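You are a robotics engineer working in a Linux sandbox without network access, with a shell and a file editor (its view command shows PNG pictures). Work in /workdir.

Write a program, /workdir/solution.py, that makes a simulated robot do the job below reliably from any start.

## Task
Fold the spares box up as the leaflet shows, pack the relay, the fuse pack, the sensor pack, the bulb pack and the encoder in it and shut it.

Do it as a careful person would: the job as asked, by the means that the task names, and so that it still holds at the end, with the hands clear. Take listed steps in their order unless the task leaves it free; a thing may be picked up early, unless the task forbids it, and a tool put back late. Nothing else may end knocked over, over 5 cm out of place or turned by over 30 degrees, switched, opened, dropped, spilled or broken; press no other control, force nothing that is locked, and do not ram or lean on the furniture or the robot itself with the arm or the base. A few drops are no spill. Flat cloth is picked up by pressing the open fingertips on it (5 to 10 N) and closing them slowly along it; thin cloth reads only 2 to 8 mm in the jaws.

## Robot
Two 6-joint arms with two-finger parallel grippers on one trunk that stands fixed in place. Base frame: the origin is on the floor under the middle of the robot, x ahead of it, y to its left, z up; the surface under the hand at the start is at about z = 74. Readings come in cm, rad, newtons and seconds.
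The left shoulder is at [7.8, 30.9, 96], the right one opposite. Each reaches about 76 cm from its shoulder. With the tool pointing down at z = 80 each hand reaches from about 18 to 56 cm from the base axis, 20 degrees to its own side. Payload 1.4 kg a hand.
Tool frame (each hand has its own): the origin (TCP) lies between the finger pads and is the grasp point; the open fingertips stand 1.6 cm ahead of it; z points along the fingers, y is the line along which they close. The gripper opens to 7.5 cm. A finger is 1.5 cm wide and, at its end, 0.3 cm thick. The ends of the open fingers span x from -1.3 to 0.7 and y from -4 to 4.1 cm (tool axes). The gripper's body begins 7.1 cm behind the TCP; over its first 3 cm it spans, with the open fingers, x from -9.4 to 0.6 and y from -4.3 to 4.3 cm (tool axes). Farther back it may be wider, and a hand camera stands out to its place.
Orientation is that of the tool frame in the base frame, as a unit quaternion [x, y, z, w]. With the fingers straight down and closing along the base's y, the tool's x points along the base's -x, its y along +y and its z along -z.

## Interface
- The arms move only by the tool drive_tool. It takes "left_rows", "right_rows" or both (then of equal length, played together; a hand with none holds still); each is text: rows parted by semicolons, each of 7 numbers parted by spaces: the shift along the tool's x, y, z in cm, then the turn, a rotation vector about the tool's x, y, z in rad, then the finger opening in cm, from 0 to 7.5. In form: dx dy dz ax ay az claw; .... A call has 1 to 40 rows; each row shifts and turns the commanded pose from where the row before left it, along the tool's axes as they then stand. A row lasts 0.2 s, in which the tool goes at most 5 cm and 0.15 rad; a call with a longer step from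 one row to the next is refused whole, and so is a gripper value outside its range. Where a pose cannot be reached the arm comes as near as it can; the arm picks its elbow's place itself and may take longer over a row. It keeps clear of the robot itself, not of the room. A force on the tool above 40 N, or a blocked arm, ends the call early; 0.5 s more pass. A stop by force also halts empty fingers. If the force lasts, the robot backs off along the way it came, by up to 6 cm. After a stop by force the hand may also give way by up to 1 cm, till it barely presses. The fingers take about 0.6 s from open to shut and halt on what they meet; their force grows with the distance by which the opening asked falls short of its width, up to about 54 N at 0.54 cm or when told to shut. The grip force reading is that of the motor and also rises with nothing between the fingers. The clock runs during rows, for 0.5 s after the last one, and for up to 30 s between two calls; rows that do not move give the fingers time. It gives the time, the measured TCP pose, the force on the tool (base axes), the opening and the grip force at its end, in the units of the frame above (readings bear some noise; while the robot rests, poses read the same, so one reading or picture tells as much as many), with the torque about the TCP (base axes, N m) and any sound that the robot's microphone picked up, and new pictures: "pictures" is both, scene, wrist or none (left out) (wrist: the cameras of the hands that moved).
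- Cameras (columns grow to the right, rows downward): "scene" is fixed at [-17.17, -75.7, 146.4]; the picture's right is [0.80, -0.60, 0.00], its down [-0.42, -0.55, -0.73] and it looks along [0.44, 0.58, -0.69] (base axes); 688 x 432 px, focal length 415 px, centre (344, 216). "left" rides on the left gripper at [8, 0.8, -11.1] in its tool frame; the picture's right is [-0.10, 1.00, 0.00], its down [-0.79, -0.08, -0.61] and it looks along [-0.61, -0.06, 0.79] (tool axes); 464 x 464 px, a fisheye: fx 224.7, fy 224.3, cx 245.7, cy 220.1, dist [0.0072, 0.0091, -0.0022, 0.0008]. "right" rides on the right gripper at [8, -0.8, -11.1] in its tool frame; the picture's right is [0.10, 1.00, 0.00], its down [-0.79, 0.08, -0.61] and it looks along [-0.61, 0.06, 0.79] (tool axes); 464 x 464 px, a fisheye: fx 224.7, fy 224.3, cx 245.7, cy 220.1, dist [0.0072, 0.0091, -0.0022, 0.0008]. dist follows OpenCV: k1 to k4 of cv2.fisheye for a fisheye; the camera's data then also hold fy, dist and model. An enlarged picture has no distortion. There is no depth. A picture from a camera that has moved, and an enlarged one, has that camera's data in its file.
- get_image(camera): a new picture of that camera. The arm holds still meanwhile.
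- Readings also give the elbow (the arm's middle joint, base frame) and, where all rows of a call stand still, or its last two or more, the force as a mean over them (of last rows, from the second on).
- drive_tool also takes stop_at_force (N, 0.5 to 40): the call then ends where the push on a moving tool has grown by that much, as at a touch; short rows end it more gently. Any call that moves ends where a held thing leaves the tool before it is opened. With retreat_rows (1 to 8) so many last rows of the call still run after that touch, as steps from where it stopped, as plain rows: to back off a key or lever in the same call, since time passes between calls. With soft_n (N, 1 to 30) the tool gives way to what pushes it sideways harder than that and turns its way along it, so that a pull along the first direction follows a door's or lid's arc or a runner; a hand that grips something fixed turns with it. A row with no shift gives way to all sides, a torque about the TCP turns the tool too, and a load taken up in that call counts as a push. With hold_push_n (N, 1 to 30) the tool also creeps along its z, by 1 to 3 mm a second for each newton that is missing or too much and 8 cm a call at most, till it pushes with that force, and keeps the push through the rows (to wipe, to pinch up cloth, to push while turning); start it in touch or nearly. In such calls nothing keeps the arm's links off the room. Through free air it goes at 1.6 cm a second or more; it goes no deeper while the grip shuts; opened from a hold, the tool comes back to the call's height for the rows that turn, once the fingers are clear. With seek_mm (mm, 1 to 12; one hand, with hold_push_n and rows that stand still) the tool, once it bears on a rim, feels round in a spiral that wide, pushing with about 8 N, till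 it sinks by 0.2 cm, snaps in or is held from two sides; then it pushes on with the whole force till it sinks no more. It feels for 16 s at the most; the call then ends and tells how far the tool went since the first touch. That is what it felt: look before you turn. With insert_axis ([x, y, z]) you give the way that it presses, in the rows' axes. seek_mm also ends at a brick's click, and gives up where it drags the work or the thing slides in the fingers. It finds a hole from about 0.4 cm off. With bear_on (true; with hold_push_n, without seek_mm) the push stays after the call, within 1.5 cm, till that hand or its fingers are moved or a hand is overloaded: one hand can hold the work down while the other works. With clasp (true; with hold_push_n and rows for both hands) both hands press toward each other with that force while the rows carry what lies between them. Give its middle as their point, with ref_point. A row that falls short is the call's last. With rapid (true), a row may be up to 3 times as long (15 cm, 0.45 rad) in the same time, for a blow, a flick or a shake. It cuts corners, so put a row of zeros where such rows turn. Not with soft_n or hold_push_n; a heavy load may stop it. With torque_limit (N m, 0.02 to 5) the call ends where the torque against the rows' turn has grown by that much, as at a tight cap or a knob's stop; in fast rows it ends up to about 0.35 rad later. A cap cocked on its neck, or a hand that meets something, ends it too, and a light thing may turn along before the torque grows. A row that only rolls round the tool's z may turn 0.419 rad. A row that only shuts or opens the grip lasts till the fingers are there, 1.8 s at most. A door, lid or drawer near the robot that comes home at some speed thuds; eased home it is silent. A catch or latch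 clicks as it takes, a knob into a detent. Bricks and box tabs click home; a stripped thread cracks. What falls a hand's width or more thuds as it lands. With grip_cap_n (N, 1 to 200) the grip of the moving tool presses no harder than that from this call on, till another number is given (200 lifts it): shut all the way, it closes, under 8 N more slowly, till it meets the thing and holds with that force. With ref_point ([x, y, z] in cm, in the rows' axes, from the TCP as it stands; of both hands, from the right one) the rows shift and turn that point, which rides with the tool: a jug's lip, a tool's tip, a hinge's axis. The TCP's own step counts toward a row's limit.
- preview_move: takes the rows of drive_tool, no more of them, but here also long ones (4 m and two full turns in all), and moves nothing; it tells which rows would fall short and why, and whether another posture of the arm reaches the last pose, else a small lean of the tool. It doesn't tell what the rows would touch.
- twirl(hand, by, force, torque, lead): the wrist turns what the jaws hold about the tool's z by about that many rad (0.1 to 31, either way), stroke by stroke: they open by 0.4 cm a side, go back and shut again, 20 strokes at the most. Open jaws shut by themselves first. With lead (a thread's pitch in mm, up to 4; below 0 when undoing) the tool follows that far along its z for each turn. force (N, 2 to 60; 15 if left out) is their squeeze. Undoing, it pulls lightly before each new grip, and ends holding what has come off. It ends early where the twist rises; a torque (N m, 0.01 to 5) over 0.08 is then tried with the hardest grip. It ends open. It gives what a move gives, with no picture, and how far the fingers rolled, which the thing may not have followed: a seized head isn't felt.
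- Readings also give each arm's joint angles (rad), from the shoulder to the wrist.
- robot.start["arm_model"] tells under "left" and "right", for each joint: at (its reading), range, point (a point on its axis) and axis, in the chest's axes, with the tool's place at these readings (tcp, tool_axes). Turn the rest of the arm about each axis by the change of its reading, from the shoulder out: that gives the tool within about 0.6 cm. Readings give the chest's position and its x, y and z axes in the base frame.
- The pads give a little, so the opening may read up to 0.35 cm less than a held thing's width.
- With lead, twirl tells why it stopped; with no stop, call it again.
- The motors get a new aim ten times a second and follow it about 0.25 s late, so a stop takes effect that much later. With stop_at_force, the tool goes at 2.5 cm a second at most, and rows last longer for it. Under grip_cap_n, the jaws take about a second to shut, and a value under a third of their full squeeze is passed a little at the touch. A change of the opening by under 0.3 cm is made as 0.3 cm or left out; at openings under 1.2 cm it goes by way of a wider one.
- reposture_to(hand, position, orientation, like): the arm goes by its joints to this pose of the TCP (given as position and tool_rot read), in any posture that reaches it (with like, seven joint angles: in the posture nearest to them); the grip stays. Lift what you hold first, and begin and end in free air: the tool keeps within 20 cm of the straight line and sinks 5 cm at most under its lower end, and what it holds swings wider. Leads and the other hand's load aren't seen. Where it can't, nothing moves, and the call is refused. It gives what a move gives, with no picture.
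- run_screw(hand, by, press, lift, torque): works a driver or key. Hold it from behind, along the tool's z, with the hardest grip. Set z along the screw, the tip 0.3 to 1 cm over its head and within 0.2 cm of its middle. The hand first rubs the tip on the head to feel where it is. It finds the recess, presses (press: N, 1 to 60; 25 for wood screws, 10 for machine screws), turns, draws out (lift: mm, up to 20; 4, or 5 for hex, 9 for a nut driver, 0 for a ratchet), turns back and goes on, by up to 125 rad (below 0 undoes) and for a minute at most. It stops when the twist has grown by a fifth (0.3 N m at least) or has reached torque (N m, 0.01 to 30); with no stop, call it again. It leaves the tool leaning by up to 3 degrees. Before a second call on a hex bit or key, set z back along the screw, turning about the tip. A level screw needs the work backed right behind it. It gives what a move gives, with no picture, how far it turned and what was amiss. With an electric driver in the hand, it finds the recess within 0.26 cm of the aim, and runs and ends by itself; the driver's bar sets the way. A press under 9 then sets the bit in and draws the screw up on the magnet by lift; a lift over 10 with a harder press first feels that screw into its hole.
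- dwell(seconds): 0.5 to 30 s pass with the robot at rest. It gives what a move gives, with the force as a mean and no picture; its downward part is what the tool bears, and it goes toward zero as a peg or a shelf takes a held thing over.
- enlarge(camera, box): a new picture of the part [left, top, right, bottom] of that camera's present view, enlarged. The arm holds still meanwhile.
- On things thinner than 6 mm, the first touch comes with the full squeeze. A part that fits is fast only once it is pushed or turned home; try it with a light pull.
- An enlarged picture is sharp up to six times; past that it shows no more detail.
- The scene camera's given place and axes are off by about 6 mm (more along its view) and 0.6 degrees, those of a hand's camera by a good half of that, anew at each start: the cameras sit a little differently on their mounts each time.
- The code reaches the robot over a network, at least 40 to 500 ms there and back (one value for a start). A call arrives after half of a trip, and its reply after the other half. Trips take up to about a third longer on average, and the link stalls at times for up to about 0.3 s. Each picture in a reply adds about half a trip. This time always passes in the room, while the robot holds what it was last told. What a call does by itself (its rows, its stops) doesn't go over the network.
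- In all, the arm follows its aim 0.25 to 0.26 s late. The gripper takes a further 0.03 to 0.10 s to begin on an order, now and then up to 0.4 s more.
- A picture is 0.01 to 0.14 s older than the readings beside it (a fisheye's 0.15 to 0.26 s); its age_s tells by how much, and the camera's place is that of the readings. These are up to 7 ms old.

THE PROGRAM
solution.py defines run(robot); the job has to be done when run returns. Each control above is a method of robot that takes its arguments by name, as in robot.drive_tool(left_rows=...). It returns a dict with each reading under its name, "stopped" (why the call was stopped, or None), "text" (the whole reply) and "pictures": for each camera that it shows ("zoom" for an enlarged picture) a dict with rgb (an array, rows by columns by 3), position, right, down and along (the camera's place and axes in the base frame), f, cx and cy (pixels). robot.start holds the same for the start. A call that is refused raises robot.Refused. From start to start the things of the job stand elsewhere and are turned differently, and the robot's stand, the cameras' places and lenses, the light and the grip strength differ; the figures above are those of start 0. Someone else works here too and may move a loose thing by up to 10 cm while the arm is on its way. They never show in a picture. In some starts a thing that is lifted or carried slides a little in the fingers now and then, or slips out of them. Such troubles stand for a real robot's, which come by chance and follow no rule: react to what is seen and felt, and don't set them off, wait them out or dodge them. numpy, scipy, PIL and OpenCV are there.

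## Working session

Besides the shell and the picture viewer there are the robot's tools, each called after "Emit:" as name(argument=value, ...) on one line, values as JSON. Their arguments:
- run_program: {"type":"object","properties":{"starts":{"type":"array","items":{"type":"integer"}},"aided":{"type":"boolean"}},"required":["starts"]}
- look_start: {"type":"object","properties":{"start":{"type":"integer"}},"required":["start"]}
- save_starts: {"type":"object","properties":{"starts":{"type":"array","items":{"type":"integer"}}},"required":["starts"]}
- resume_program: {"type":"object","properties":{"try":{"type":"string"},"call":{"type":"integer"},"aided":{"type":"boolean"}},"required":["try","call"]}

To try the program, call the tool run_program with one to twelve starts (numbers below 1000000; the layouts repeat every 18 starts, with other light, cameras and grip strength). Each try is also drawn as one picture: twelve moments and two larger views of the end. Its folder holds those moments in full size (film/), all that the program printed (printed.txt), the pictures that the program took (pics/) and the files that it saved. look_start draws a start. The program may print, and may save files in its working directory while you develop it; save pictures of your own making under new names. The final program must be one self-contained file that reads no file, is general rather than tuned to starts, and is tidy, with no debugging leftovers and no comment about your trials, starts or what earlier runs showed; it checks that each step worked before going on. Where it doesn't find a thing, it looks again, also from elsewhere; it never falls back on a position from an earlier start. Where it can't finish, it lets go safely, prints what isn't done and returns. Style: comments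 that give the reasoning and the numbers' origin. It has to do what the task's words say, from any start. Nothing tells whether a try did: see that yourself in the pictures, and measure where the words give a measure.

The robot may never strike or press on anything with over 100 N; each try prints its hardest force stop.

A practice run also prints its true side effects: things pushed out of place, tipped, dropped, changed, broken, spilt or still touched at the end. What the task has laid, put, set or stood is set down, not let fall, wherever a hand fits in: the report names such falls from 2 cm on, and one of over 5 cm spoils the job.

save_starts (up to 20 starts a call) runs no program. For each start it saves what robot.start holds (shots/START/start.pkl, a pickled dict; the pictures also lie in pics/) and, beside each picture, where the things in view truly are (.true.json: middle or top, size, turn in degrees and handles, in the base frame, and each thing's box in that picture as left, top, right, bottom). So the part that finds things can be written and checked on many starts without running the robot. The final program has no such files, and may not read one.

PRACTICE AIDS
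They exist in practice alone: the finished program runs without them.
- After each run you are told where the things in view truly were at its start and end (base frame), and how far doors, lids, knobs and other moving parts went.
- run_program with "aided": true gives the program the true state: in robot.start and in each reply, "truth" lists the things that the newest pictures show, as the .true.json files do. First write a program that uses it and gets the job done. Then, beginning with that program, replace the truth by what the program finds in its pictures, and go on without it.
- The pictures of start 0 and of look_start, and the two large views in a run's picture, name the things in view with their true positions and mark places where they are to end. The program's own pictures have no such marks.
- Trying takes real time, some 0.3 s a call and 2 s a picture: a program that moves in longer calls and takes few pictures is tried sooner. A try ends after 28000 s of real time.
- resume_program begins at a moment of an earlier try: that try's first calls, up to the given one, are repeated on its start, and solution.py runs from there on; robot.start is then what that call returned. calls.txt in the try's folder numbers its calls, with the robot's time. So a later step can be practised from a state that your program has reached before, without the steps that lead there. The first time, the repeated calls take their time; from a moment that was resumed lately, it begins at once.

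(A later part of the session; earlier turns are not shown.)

View /workdir/pics/a.png

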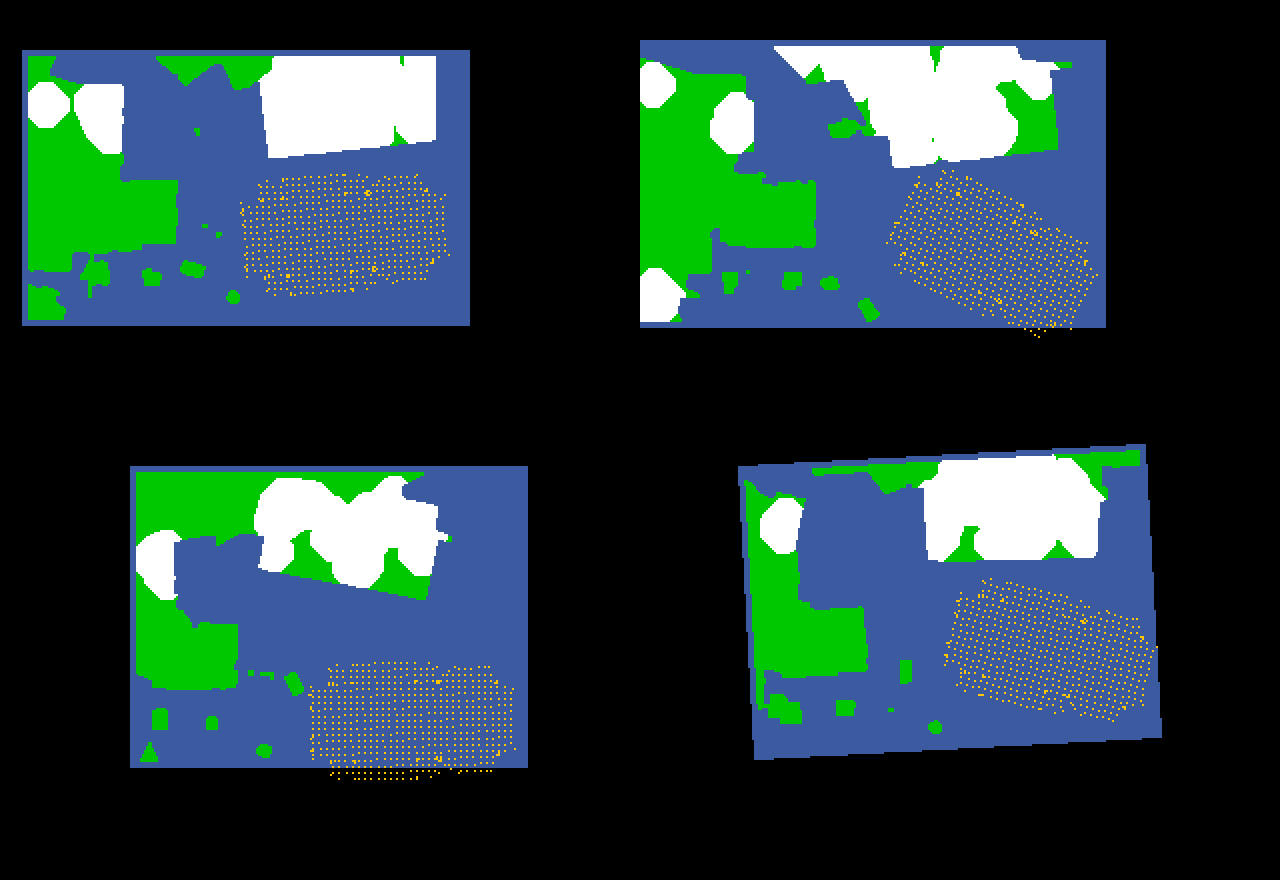

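View /workdir/runs/020_start17/film.png

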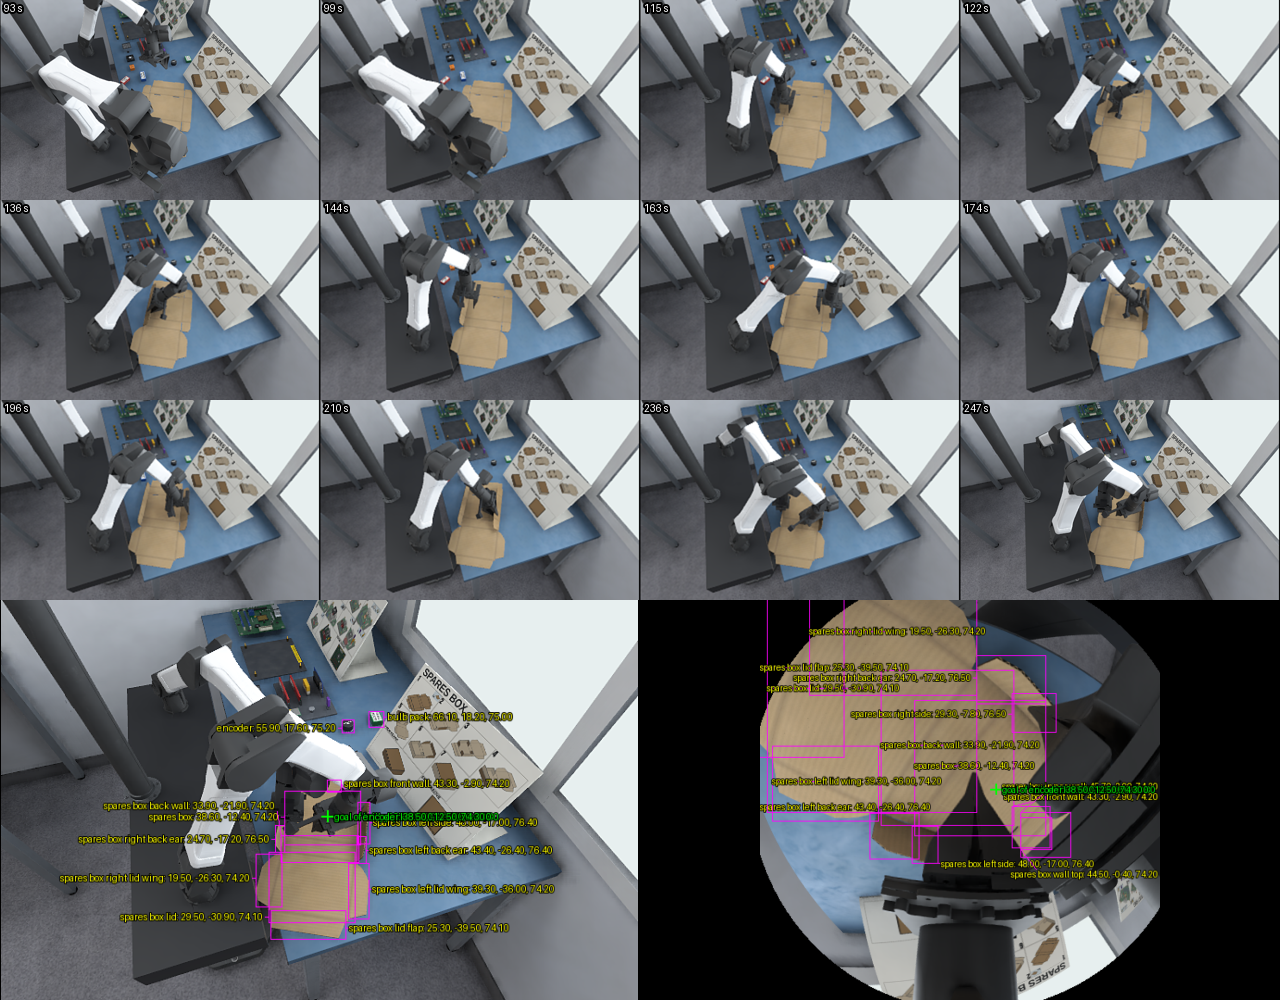

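```bash
cd /workdir && ls && wc -l src/*.py dev2/*.py tools/*.py && cat build.sh && cat src/a_geom.py src/b_arm.py src/c_box.py
```

```text
build.sh
dev
dev2
pics
runs
shots
solution.py
src
start0
tools
  106 src/a_geom.py
  112 src/b_arm.py
  106 src/c_box.py
  194 src/d_see.py
   46 src/e_room.py
  169 src/f_hands.py
   60 src/g_survey.py
  109 src/h_ways.py
  229 src/i_plan.py
   93 dev2/hooks.py
    9 dev2/x1.py
   15 dev2/x2.py
   23 tools/cal.py
   30 tools/cal2.py
   21 tools/col.py
   40 tools/coll.py
   22 tools/common.py
   15 tools/fric.py
   13 tools/geo0.py
   24 tools/plan_view.py
    8 tools/sh.py
   18 tools/stiff.py
   11 tools/t1.py
   20 tools/t2.py
   18 tools/t3.py
   23 tools/top.py
 1534 total
#!/bin/bash
cd /workdir; cat src/*.py "$@" > solution.py; python3 -c "import ast;ast.parse(open('solution.py').read())"
import itertools

import cv2
import numpy as np
from scipy import ndimage
from scipy.optimize import least_squares
from scipy.spatial import cKDTree
from scipy.spatial.transform import Rotation

# ---------------------------------------------------------------------------------------------------- geometry
# Lengths are in cm and angles in degrees, except joint angles (rad). Poses are 4 x 4 matrices, or stacks of them.
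X, Y, Z = np.eye(3)
TABLE = 74.0
HANDS = ("left", "right")
OTHER = {"left": "right", "right": "left"}


class Failed(Exception):
    """A step that can't be done, with what is amiss."""


def norm(v):
    return np.linalg.norm(v, axis=-1)


def unit(v):
    return np.asarray(v, float) / norm(v)[..., None]


def cos(deg):
    return np.cos(np.radians(deg))


def sin(deg):
    return np.sin(np.radians(deg))


def atan(y, x):
    return np.degrees(np.arctan2(y, x))


def turn(axis, deg):
    k = np.cross(np.eye(3), unit(axis)[..., None, :])
    deg = np.asarray(deg, float)[..., None, None]
    return np.eye(3) + sin(deg) * k + (1 - cos(deg)) * (k @ k)


def spin(rotvec):
    return Rotation.from_rotvec(rotvec).as_matrix()


def rotvec(R):
    return Rotation.from_matrix(R).as_rotvec()


def pose(R=np.eye(3), p=np.zeros(3)):
    T = np.zeros(np.broadcast_shapes(np.shape(R)[:-2], np.shape(p)[:-1]) + (4, 4))
    T[..., :3, :3], T[..., :3, 3], T[..., 3, 3] = R, p, 1
    return T


def rotate(R, v):
    return (R[..., :3, :3] @ np.asarray(v, float)[..., None])[..., 0]


def apply(T, p):
    return rotate(T, p) + T[..., :3, 3]


def inv(T):
    R = np.swapaxes(T[..., :3, :3], -1, -2)
    return pose(R, -rotate(R, T[..., :3, 3]))


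def placed(R, at, point):
    """The pose with rotation R that puts its own `point` at `at`."""
    return pose(R, np.asarray(at, float) - rotate(R, point))


def about(point, axis, deg):
    return placed(turn(axis, deg), point, point)


def blend(A, B, t):
    t = np.asarray(t, float)[..., None]
    return pose(A[:3, :3] @ spin(t * rotvec(A[:3, :3].T @ B[:3, :3])), A[:3, 3] + t * (B[:3, 3] - A[:3, 3]))


def frame(z, x):
    """The rotation with this z axis whose x axis is as near to `x` as can be."""
    z = unit(z)
    x = unit(x - z * (x * z).sum(-1, keepdims=True))
    return np.stack([x, np.cross(z, x), z + 0 * x], -1)


def raised(T, height):
    return pose(p=height * Z) @ T


def heading(T):
    return atan(T[..., 1, 0], T[..., 0, 0])


def wrapped(deg):
    return (deg + 180) % 360 - 180


# ---------------------------------------------------------------------------------------------------- the arms
TIP = np.array([0.0, 0.0, 1.6])        # middle of the fingertips' ends, in the tool frame
OPEN = 7.5
# Balls (x, y, z, radius; tool frame) that wrap a finger, with y counted from its pad, and the rest of the hand.
FINGER = np.array([[-.3, .15, .9, .6], [-.7, .5, -.9, 1.1], [-.7, 1, -3.4, 1.3], [-3.2, 1, -3.6, 1.3],
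                   [-.8, 1.2, -6, 1.5], [-4.2, 1.2, -5.8, 1.5], [-8, 1.2, -5.6, 1.5]])
PALM = np.array([[-2, 2, -8.6, 2.7], [-2, -2, -8.6, 2.7], [-6.8, 2, -8.6, 2.7], [-6.8, -2, -8.6, 2.7],
                 [-4.4, 0, -13, 3.2], [-4.4, 0, -17, 3.4], [8.3, 0, -11.4, 1.7], [3.5, 0, -12.3, 1]])
TIPS = 4                               # the first four balls are the fingers' ends, which are meant to touch things


class Arm:
    """Kinematics of one arm, both as its motors read and, after calibration, as it truly stands."""
    # Upper arm, forearm, wrist link, shoulder offset, the forearm's built-in bend and the TCP as seen from the
    # wrist's cross: all as they follow from the joint axes in robot.start["arm_model"].
    UPPER, FORE, LINK, OFFSET, BEND = 26.4, 25.22, 7.4, 2.0, 0.2403
    TCP = np.array([4.4, 0.0, 16.63])
    # N m per rad of each joint's servo: a push F needs the aim to lie J'F / stiffness beyond the contact.
    STIFFNESS = np.array([80.0, 80, 80, 10, 10, 10])
    # Calibration: joint offsets, sag per cm of the hand's lever, shift and turn of the arm's foot and of the camera.
    # The spreads are what the robot's description allows (2 to 6 degrees at the hand, 3 mm at the camera).
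    SPREAD = np.array([.04] * 6 + [0, 3e-4, 3e-4, 1.5e-3, 1e-3, 0] + [.3, .3, .5] + [.005] * 3 + [.35] * 3 + [.007] * 3) + 1e-9

    def __init__(self, start, hand):
        model = start["arm_model"][hand]
        s = -1.0 if hand == "left" else 1.0
        self.sign, self.zero = np.array([s, 1, 1, 1, -s, s]), np.array([0, 0, 0, 0, np.pi / 2, 0])
        self.foot = np.array([*model["point"][0][:2], model["point"][1][2] + start["chest position"][2]])
        ends = np.array([self.joints(np.array(model["range"])[:, i]) for i in (0, 1)])
        self.low, self.high = ends.min(0), ends.max(0)
        self.mount = inv(self.read_pose(self.joints(start[hand + "_joint angles"]))) @ camera_pose(start["pictures"][hand])
        self.cal = np.zeros(24)

    def joints(self, reading):
        """The six real joints of a reading, whose third entry is always 0."""
        return (np.delete(np.asarray(reading, float), 2) - self.zero) * self.sign

    def chain(self, q):
        """The tool's pose, and a point and the axis of each joint."""
        q = np.moveaxis(np.asarray(q, float), -1, 0)[..., None]
        out, side = np.cos(q[0]) * X + np.sin(q[0]) * Y, np.cos(q[0]) * Y - np.sin(q[0]) * X
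        way = lambda a: np.sin(a) * out + np.cos(a) * Z
        shoulder = self.foot + self.OFFSET * out
        elbow = shoulder + self.UPPER * way(q[1])
        wrist = elbow + self.FORE * way(q[1] + q[2] - self.BEND)
        d, e = way(q[1] + q[2] + q[3]), way(q[1] + q[2] + q[3] + np.pi / 2)
        cross = wrist + self.LINK * d
        z, y = np.cos(q[4]) * d + np.sin(q[4]) * side, np.cos(q[4]) * side - np.sin(q[4]) * d
        R = np.stack([np.cos(q[5]) * e + np.sin(q[5]) * y, np.cos(q[5]) * y - np.sin(q[5]) * e, z], -1)
        return (pose(R, cross + R @ self.TCP), np.stack([self.foot + 0 * z, shoulder, elbow, wrist, cross, cross], -2),
                np.stack([Z + 0 * z, side, side, side, -e, z], -2))

    def read_pose(self, q):
        return self.chain(q)[0]

    def levers(self, q, point):
        """How far a point of the tool moves per rad of each joint."""
        T, points, axes = self.chain(q)
        return np.cross(axes, apply(T, point)[..., None, :] - points)

    def error(self, q):
        return self.cal[:6] + self.cal[6:12] * self.levers(q, PALM[4, :3])[..., 2]

    def shift(self):
        return placed(spin(self.cal[15:18]), self.foot + self.cal[12:15], self.foot)

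    def true_pose(self, q):
        return self.shift() @ self.read_pose(q + self.error(q))

    def camera(self, q):
        return self.true_pose(q) @ self.mount @ pose(spin(self.cal[21:]), self.cal[18:21])

    def solve(self, T):
        """The readings at which the tool truly stands at T (elbow up); out of reach, the elbow bends backward."""
        T = inv(self.shift()) @ T
        x, z = T[..., :3, 0], T[..., :3, 2]
        w = apply(T, -self.TCP) - self.foot
        yaw = np.arctan2(w[..., 1:2], w[..., :1])
        out, side = np.cos(yaw) * X + np.sin(yaw) * Y, np.cos(yaw) * Y - np.sin(yaw) * X
        dot = lambda a, b: (a * b).sum(-1, keepdims=True)
        swing, pitch = np.arcsin(np.clip(dot(z, side), -1, 1)), np.arctan2(dot(z, out), z[..., 2:]) % (2 * np.pi)
        d, e = np.sin(pitch) * out + np.cos(pitch) * Z, np.cos(pitch) * out - np.sin(pitch) * Z
        roll = np.arctan2(dot(x, np.cos(swing) * side - np.sin(swing) * d), dot(x, e))
        k = w - self.LINK * d - self.OFFSET * out
        c = (dot(k, k) - self.UPPER ** 2 - self.FORE ** 2) / (2 * self.UPPER * self.FORE)
        bend = np.where(c < 1, np.arccos(np.clip(c, -1, 1)), 1 - c)
        lift = np.arctan2(dot(k, out), k[..., 2:]) - np.arctan2(self.FORE * np.sin(bend), self.UPPER + self.FORE * np.cos(bend))
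        q = np.concatenate([yaw, lift, bend + self.BEND, pitch - lift - bend - self.BEND, swing, roll], -1)
        return q - self.error(q)

    def room(self, q):
        """Degrees left to the nearest joint stop; an elbow within 15 degrees of straight counts as at its stop."""
        return np.degrees(np.minimum(np.minimum(q - self.low, self.high - q).min(-1), q[..., 2] - self.BEND - .26))

    def give(self, q, force, point):
        """What to add to the aim so that this point of the tool pushes with this force."""
        return (self.levers(q, point) * np.asarray(force)[..., None, :]).sum(-1) / 100 / self.STIFFNESS

    def balls(self, q, opening):
        """Centres and radii of balls that wrap the hand and the arm."""
        T, p, axes = self.chain(q + self.error(q))
        hand = np.vstack([np.stack([FINGER, FINGER * [1, -1, 1, 1]], 1).reshape(-1, 4), PALM])
        apart = np.r_[np.tile([.5, -.5], len(FINGER)), np.zeros(len(PALM))][:, None] * Y
        local = hand[:, :3] + np.asarray(opening, float)[..., None, None] * apart
        shoulder, elbow, wrist, cross = (p[..., i, :] for i in range(1, 5))
        # The motor of the fifth joint stands out 6 cm along that joint's axis.
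        arm = [cross + 6.3 * axes[..., 4, :], .4 * cross + .6 * wrist + 3.5 * axes[..., 4, :]]
        arm += [wrist + t * (elbow - wrist) for t in (0, .25, .5, .75, 1)] + [elbow + t * (shoulder - elbow) for t in (.3, .6, .9)]
        centres = np.concatenate([apply(T[..., None, :, :], local), np.stack(arm, -2)], -2)
        return apply(self.shift(), centres), np.r_[hand[:, 3], 3.7, 3.2, 4, 4, 4, 4, 5, 4, 4, 4]


# ---------------------------------------------------------------------------------------------------- the box
# The blank, measured on pictures of it, in the box's own frame: x toward its right side, y toward the lid, z up from
# the middle of the card. Each panel: parent, a point on its crease, the crease's axis, and its outline when flat.
CARD = 0.3


def _mirrored(half):
    return half + [(-x, y) for x, y in half[::-1]]


PANELS = {
    "base": (None, (0, 0), X, _mirrored([(9.65, -8.16), (9.65, 8.16)])),
    "front": ("base", (0, -8.16), -X, _mirrored([(9.8, -12.95), (9.8, -8.16)])),
    "top": ("front", (0, -12.95), -X, _mirrored([(9.4, -13.63), (9.4, -12.95)])),
    "inner": ("top", (0, -13.63), -X, _mirrored([(9.1, -18.3), (9.4, -13.63)])),
    "back": ("base", (0, 8.16), X, _mirrored([(9.65, 8.16), (9.65, 13.0)])),
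    "lid": ("back", (0, 13.0), X, _mirrored([(9.25, 13.0), (9.25, 28.32)])),
    "flap": ("lid", (0, 28.32), X, _mirrored([(8.7, 28.32), (7.55, 32.3)])),
}
for _n, _s in (("right", 1), ("left", -1)):
    for _name, _parent, _point, _axis, _outline in (
            ("side", "base", (9.65, 0), -_s * Y, [(9.65, -7.82), (14.48, -7.82), (14.48, 7.82), (9.65, 7.82)]),
            ("front ear", _n + " side", (0, -7.82), -X,
             [(10, -13.75), (13.3, -13.75), (14.27, -11.75), (14.27, -7.82), (10, -7.82)]),
            ("back ear", _n + " side", (0, 7.82), X, [(10, 7.82), (14.27, 7.82), (14.27, 11.4), (13.3, 13.35), (10, 13.35)]),
            ("wing", "lid", (9.17, 0), -_s * Y,
             [(9.17, 13.65), (10, 13.85), (11.2, 14.8), (12.4, 16.4), (13.2, 18), (13.2, 26.15), (9.17, 27.7)]),
            ("tab", "inner", (0, -18.3), -X, [(3.8, -18.6), (6.85, -18.6), (7.05, -18.3), (3.6, -18.3)])):
        PANELS[_n + " " + _name] = (_parent, (_s * _point[0], _point[1]), _axis, [(_s * x, y) for x, y in _outline][::_s])
NAMES = list(PANELS)
PARENT = [NAMES.index(p[0] or "base") for p in PANELS.values()]
PIVOT = np.array([(*p[1], 0) for p in PANELS.values()], float)
AXIS = np.array([p[2] for p in PANELS.values()])
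OUTLINE = [np.array(p[3], np.float32) for p in PANELS.values()]
CARRIES = np.eye(len(NAMES), dtype=bool)            # [a, b]: panel b swings with the crease of panel a
for _k in range(len(NAMES) - 1, 0, -1):
    CARRIES[PARENT[_k]] |= CARRIES[_k]


def _inside(k, points):
    """How deep flat points lie inside the (convex) outline of panel k."""
    a = OUTLINE[k]
    along = unit(np.roll(a, -1, 0) - a)
    inward = np.c_[-along[:, 1], along[:, 0]]
    return (points[..., :2] @ inward.T - (a * inward).sum(1)).min(-1)


def _samples():
    """Points 0.6 cm apart round each panel (panel, place, outward normal, is it a cut edge), and some on its face."""
    rim, face = [], []
    for k, corners in enumerate(OUTLINE):
        for a, b in zip(corners, np.roll(corners, -1, 0)):
            count, normal = max(1, int(norm(b - a) / .6)), unit([b[1] - a[1], a[0] - b[0]])
            for p in a + (np.arange(count)[:, None] + .5) / count * (b - a):
                joined = any(_inside(j, p + .05 * normal) > 0 for j in range(len(NAMES)) if k == PARENT[j] or j == PARENT[k])
                rim.append((k, *p, 0, *normal, 0, not joined))
        grid = np.stack(np.meshgrid(np.arange(-14.4, 15, 1.6), np.arange(-18, 33, 1.6)), -1).reshape(-1, 2)
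        face += [(k, *p, 0) for p in np.vstack([grid[_inside(k, grid) > 0], corners])]
    rim, face = np.array(rim), np.array(face)
    return rim[:, 0].astype(int), rim[:, 1:4], rim[:, 4:7], rim[:, 7] > 0, face[:, 0].astype(int), face[:, 1:]


RIM_PANEL, RIM, RIM_NORMAL, RIM_CUT, FACE_PANEL, FACE = _samples()


class Box:
    """Where the box's base lies, and the angle of each crease (0 flat, 90 as in the finished box)."""

    def __init__(self, base, angles=None):
        self.base, self.angles = base, np.zeros(len(NAMES)) if angles is None else np.array(angles, float)

    def __getitem__(self, name):
        return self.angles[NAMES.index(name)]

    def bent(self, angles):
        return Box(self.base, [angles.get(n, a) for n, a in zip(NAMES, self.angles)])

    def moved(self, dx, dy, deg):
        return Box(pose(p=(dx, dy, 0)) @ about(self.base[:3, 3], Z, deg) @ self.base, self.angles)

    def panels(self):
        """For each panel, the pose that takes its flat outline to where it is now."""
        T = about(PIVOT, AXIS, self.angles)
        T[0] = self.base
        for k in range(1, len(NAMES)):
            T[k] = T[PARENT[k]] @ T[k]
        return T

    def point(self, name, flat):
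        return apply(self.panels()[NAMES.index(name)], flat)

    def cloud(self, without=()):
        keep = ~np.isin(FACE_PANEL, [NAMES.index(n) for n in without])
        return apply(self.panels()[FACE_PANEL[keep]], FACE[keep])

    def hit(self, eye, rays, margin=0.0):
        """[panel, ray]: the distance at which the ray from `eye` meets the panel; infinite if it misses."""
        far = np.full((len(NAMES), len(rays)), np.inf)
        for k, T in enumerate(self.panels()):
            o, d = apply(inv(T), eye), rays @ T[:3, :3]
            t = -o[2] / np.where(abs(d[:, 2]) < 1e-6, 1e-6, d[:, 2])
            met = (t > 0) & (_inside(k, o + t[:, None] * d) > -margin)
            far[k, met] = t[met]
        return far
```

```bash
cd /workdir && cat src/d_see.py src/e_room.py
```

```text
# ---------------------------------------------------------------------------------------------------- pictures
def camera_pose(picture):
    u, _, v = np.linalg.svd(np.column_stack([picture["right"], picture["down"], picture["along"]]))
    return pose(u @ v, picture["position"])


def sample(image, px):
    px = np.asarray(px, np.float32)
    rows = px.reshape(-1, px.shape[-2], 2)
    return cv2.remap(image, rows[..., 0], rows[..., 1], cv2.INTER_LINEAR).reshape(px.shape[:-1] + image.shape[2:])


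def warmth(rgb):
    """About +0.10 on card, -0.14 on the blue table and 0 on grey; the 60 keeps grain in the dark from counting."""
    return (rgb[..., 0] - rgb[..., 2]) / (rgb.sum(-1) + 60)


class View:
    """A picture with its camera, and with what its colours say about card and table."""

    def __init__(self, picture, T=None):
        self.T = camera_pose(picture) if T is None else T
        self.focal = np.array([picture["f"], picture.get("fy", picture["f"])])
        self.centre = np.array([picture["cx"], picture["cy"]]) - .5
        self.lens = [*picture["dist"][::-1], 1] if picture.get("model") == "fisheye" else None
        rgb = cv2.GaussianBlur(np.asarray(picture["rgb"], np.float32), (0, 0), .7)
        table = warmth(rgb) < -.1
        if table.sum() > 1000:                       # the table's blue serves as the white balance
            rgb *= np.float32([78, 104, 133]) / np.median(rgb[table], 0)
        self.rgb, self.warm, self.light = rgb, warmth(rgb), rgb.mean(-1)
        card = np.clip((self.warm - .03) / .03, 0, 1) * (self.warm < .22) * (self.light < 225)
        blue = np.clip((-self.warm - .05) / .04, 0, 1)
        # Dark grey may be a finger or an arm in front of the card, so it says nothing; light grey is floor or leaflet.
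        self.evidence = card - np.maximum(blue, .5 * (self.warm < .02) * (self.light > 115))
        # A cut edge shows its flutes as a dark line on the card.
        closed = cv2.morphologyEx(self.light, cv2.MORPH_CLOSE, np.ones((9, 9), np.uint8))
        amid = cv2.blur(card.astype(np.float32), (11, 11)) > .7
        self.line = cv2.GaussianBlur(np.clip(1 - self.light / (closed + 1), 0, .5) * amid, (0, 0), 1.3)

    def hide(self, centres, radii):
        """Blanks out what these balls cover, so that an arm's white links aren't taken for anything else."""
        mask = np.zeros(self.light.shape, np.uint8)
        for centre, px, radius in zip(apply(inv(self.T), centres), self.pixel(centres), radii):
            if centre[2] > radius:
                cv2.circle(mask, tuple(px.astype(int)), int(self.focal[0] * radius / (norm(centre) if self.lens else centre[2])), 1, -1)
        for layer in (self.light, self.evidence, self.warm, self.line):
            layer[mask > 0] = 0
        return self

    def pixel(self, points, T=None):
        d = apply(inv(self.T if T is None else T), points)
        if self.lens is None:
            return self.centre + self.focal * d[..., :2] / np.maximum(d[..., 2:], 1e-2)
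        r = norm(d[..., :2])[..., None] + 1e-9
        angle = np.arctan2(r, d[..., 2:])
        return self.centre + self.focal * d[..., :2] / r * angle * np.polyval(self.lens, angle ** 2)

    def ray(self, px):
        m = (np.asarray(px, float) - self.centre) / self.focal
        depth = np.ones_like(m[..., :1])
        if self.lens is not None:
            angle = r = norm(m)[..., None] + 1e-9
            for _ in range(5):
                angle = r / np.polyval(self.lens, angle ** 2)
            m, depth = m / r * np.sin(angle), np.cos(angle)
        return rotate(self.T, unit(np.concatenate([m, depth], -1)))

    def edges(self, box):
        """The box's edges as they should show: those against the background, and cut edges against its own card."""
        T = box.panels()[RIM_PANEL]
        p, out, up = apply(T, RIM), rotate(T, RIM_NORMAL), T[:, :3, 2]
        eye = self.T[:3, 3]
        facing = (unit(eye - p) * out).sum(1)
        px = self.pixel(p)
        along = self.pixel(p + .05 * np.cross(up, out)) - px
        n = unit(np.c_[along[:, 1], -along[:, 0]] + 1e-9)
        n *= np.sign(((self.pixel(p + .05 * out) - px) * n).sum(1) + 1e-9)[:, None]
        # Of the card's two faces, the one that reaches farther out in the picture makes the outline.
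        face = np.sign(((self.pixel(p + .05 * up) - px) * n).sum(1)) * CARD / 2
        outer = self.pixel(p + face[:, None] * up)
        far = box.hit(eye, unit(p - eye))
        far[RIM_PANEL, np.arange(len(p))] = np.inf
        shown = (far.min(0) > norm(p - eye) - .5) & (sample(self.light, px) > 8)
        clear = np.all([np.isinf(box.hit(eye, self.ray(outer + k * n), .1)).all(0) for k in (3.5, 7)], 0)
        line = shown & ~clear & RIM_CUT & (facing > .25) & (apply(inv(box.base), p)[:, 2] > 1)
        index = np.flatnonzero(shown & clear | line)
        flat = RIM[index] + (face * ~line)[index, None] * Z
        return index, flat, n[index], line[index], norm(along)[index] * .6 / .05

    def agreement(self, box, lines=False):
        """Card-coloured pixels inside the box's outline less the table-coloured ones, and dark lines at its cut edges."""
        px = self.pixel(apply(box.panels()[RIM_PANEL], RIM))
        mask = np.zeros(self.light.shape, np.uint8)
        for k in range(len(NAMES)):
            cv2.fillPoly(mask, [np.clip(px[RIM_PANEL == k] * 8, -4e4, 4e4).astype(np.int32)], 1, shift=3)
        score = self.evidence[mask > 0].sum()
        if lines:
            index, _, _, line, length = self.edges(box)
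            # A cut edge darkens the line picture by about 0.2, bare card by 0.02; it weighs as a band 5 pixels wide.
            score += 25 * ((sample(self.line, px[index]) - .06) * length)[line].sum() if len(index) else 0
        return score

    def match(self, box, reach):
        """For each expected edge point, the pixel of the likeliest real edge within `reach` pixels across it."""
        index, flat, n, line, _ = self.edges(box)
        if len(index) < 10:
            return index[:0], flat[:0], n[:0], n[:0], 0
        px = self.pixel(apply(box.panels()[RIM_PANEL[index]], flat))
        steps = np.arange(-reach - 3, reach + 3.01, .5)
        path = px[:, None] + steps[:, None] * n[:, None]
        warm, evidence, dark = sample(self.warm, path), sample(self.evidence, path), sample(self.line, path)
        border = (warm[:, 4:-8] - warm[:, 8:-4]) * (evidence[:, :-12] > .3) * (evidence[:, 12:] < -.3)
        strength = np.where(line[:, None], dark[:, 6:-6] - .04, border) * np.exp(-.3 * (steps[6:-6] / reach) ** 2)
        best = strength.argmax(1)
        rows, mid = np.arange(len(best)), np.clip(best, 1, strength.shape[1] - 2)
        before, peak, after = (strength[rows, mid + k] for k in (-1, 0, 1))
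        offset = steps[6:-6][best] + .5 * np.clip(.5 * (before - after) / np.minimum(before - 2 * peak + after, -1e-6), -.5, .5)
        found = (peak > .04) & (best == mid)
        # An outline point counts as refuted where the picture shows only card, or only table, on both sides of it.
        inner, outer = evidence[:, len(steps) // 2 - 6], evidence[:, len(steps) // 2 + 6]
        refuted = ~line & ~found & ((inner < -.5) | (outer > .5))
        return index[found], flat[found], n[found], (px + offset[:, None] * n)[found], refuted.sum()


def search(view, box, slack, ranges):
    """Coarse fit: shift the box by up to about `slack` cm and swing the named creases through their ranges."""
    for step in (slack / 2, slack / 4, slack / 8):
        for _ in range(12 if step > .1 else 0):
            tries = [box] + [box.moved(*(s * step * e * [1, 1, 3])) for e in np.eye(3) for s in (1, -1)]
            best = max(tries, key=view.agreement)
            if best is box:
                break
            box = best
        for name, (low, high) in ranges.items():
            box = max([box] + [box.bent({name: a}) for a in np.arange(low, high + 1, 3)], key=lambda b: view.agreement(b, True))
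        ranges = {name: (max(low, box[name] - 12), min(high, box[name] + 12)) for name, (low, high) in ranges.items()}
    return box


def refine(view, box, lift, spread, reaches=(10, 6, 4, 3)):
    """Fine fit to the edges. `lift` (cm) and `spread` (degrees, for each crease) say how far the box may seem to be
    off the table and its creases off their known angles. Returns the box, the edge points that agree with it and
    the number that don't."""
    known = box.angles
    weight = 1 / np.r_[5, 5, lift, lift * 2, lift * 2, 15, spread[1:]] ** 2
    for reach in reaches:
        index, flat, n, seen, refuted = view.match(box, reach)
        if len(index) < 15:
            return box, None, refuted
        for _ in range(3):
            T = box.panels()
            p = apply(T[RIM_PANEL[index]], flat)
            miss = ((view.pixel(p) - seen) * n).sum(1)
            slope = np.stack([((view.pixel(p + .01 * e) - seen) * n).sum(1) - miss for e in np.eye(3)], 1) / .01
            axes = np.vstack([np.eye(3), rotate(T, AXIS)[1:]])
            pivots = np.vstack([np.tile(T[0, :3, 3], (3, 1)), apply(T, PIVOT)[1:]])
            swings = (np.cross(axes, p[:, None] - pivots) * slope[:, None]).sum(-1) * np.radians(1)
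            J = np.c_[slope, swings * np.vstack([np.ones((3, len(p))), CARRIES[1:, RIM_PANEL[index]]]).T]
            # Neighbouring points share their errors, so each counts as good to 2 pixels only.
            w = .25 / (1 + (3 * miss / reach) ** 2) ** 2
            off = np.r_[0, 0, T[0, 2, 3] - TABLE - CARD / 2, np.degrees([-T[0, 1, 2], T[0, 0, 2]]), 0, (box.angles - known)[1:]]
            x = -np.linalg.solve(J.T @ (J * w[:, None]) + np.diag(weight), J.T @ (w * miss) + weight * off)
            box = Box(pose(spin(np.radians(x[3:6])) @ T[0, :3, :3], T[0, :3, 3] + x[:3]), box.angles + np.r_[0, x[6:]])
    good = abs(miss) < 1.5
    return box, (index[good], flat[good], n[good], seen[good]), refuted + (~good).sum()


# The table is mapped in cells of 0.5 cm, over all that the arms can reach.
CELL, CORNER = 0.5, np.array([-10.0, -90.0])
GRID = np.stack([*np.meshgrid(*(c + CELL * np.arange(n) for c, n in zip(CORNER, (220, 320))), indexing="ij"),
                 np.full((220, 320), TABLE)], -1)


def lookup(field, points):
    cell = np.clip(np.round((points[..., :2] - CORNER) / CELL).astype(int), 0, np.array(field.shape) - 1)
    return field[cell[..., 0], cell[..., 1]]


def find_blank(views):
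    """The flat blank: where its shape covers the most card and the least table, tried every cm and 4 degrees."""
    seen = sum(sample(v.evidence, v.pixel(GRID[::2, ::2])) for v in views).astype(np.float32)
    best = -np.inf
    for yaw in range(0, 360, 4):
        shape = np.zeros((73, 73), np.float32)
        for corners in OUTLINE:
            cv2.fillPoly(shape, [((corners @ turn(Z, yaw)[:2, :2].T + 36)[:, ::-1] * 8).astype(np.int32)], 1, shift=3)
        # Card just outside the outline speaks against a place, too.
        score = cv2.filter2D(seen, -1, 2 * shape - cv2.dilate(shape, np.ones((5, 5))), borderType=cv2.BORDER_CONSTANT)
        cell = np.unravel_index(score.argmax(), score.shape)
        if score[cell] > best:
            best, box = score[cell], Box(pose(turn(Z, yaw), GRID[::2, ::2][cell] + CARD / 2 * Z))
    return box, best


# ---------------------------------------------------------------------------------------------------- the room
PLATFORM = (15.5, 78.0, 88.5)          # the plate that carries the arms: its front (x), underside and top (z)


class Room:
    """What stands on the table. Only a cell that has shown the table's blue, or lay under the blank, counts as free."""

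    def __init__(self, views, blank):
        blue, white, seen = (np.zeros(GRID.shape[:2]) for _ in range(3))
        for v in views:
            px = v.pixel(GRID)
            # Far off, a pixel covers more than a cell, and small errors of the camera's angle count for much.
            valid = (sample(v.light, px) > 8) & (norm(GRID - v.T[:3, 3]) < (65 if v.lens else 200))
            warm = sample(v.warm, px)
            blue += valid * (warm < -.07) * (warm > -.24) * (1 if v.lens else .6)
            white += valid * (abs(warm) < .05) * (sample(v.light, px) > 140)
            seen += valid
        under = np.max([_inside(k, apply(inv(blank.base), GRID)) for k in range(len(NAMES))], 0) > -.7
        bare = ndimage.binary_opening(blue > np.minimum(1.5, .5 * seen), np.ones((3, 3)))
        patch, _ = ndimage.label(bare | under)
        bare &= patch == lookup(patch, blank.base[:3, 3])
        top = np.zeros(bare.shape, np.uint8)
        cv2.fillPoly(top, [cv2.boxPoints(cv2.minAreaRect(np.argwhere(bare)[:, ::-1])).round().astype(np.int32)], 1)
        self.inland = CELL * (ndimage.distance_transform_edt(top) - ndimage.distance_transform_edt(1 - top))
        self.things = ndimage.binary_opening((self.inland > 1.5) & ~bare & ~under, np.ones((2, 2)))
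        # The leaflets are the only tall things: white from most sides, and far wider than any label.
        tall = ndimage.binary_opening(self.things & (white > .4 * seen), np.ones((7, 7)))
        tall = ndimage.binary_dilation(tall, iterations=8, mask=self.things)
        self.to_tall = CELL * ndimage.distance_transform_edt(~tall)
        self.update([])

    def update(self, items):
        """Things that are no items are taken to be 5 cm high (memory modules in their tray, the heat sink)."""
        self.to_things = CELL * ndimage.distance_transform_edt(~self.things)
        self.items = items

    def gap(self, points):
        """Distance from points to the nearest thing on the table, or to the robot's own platform."""
        over = lambda top: np.maximum(points[..., 2] - top, 0)
        beside = np.maximum(np.maximum(PLATFORM[1] - points[..., 2], 0), over(PLATFORM[2]))
        gaps = [np.hypot(np.maximum(points[..., 0] - PLATFORM[0], 0), beside), lookup(self.to_tall, points),
                np.hypot(lookup(self.to_things, points), over(TABLE + 5))]
        gaps += [norm(np.maximum(abs(apply(inv(item.T), points)) - item.size / 2, 0)) for item in self.items]
        return np.min(gaps, 0)
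```

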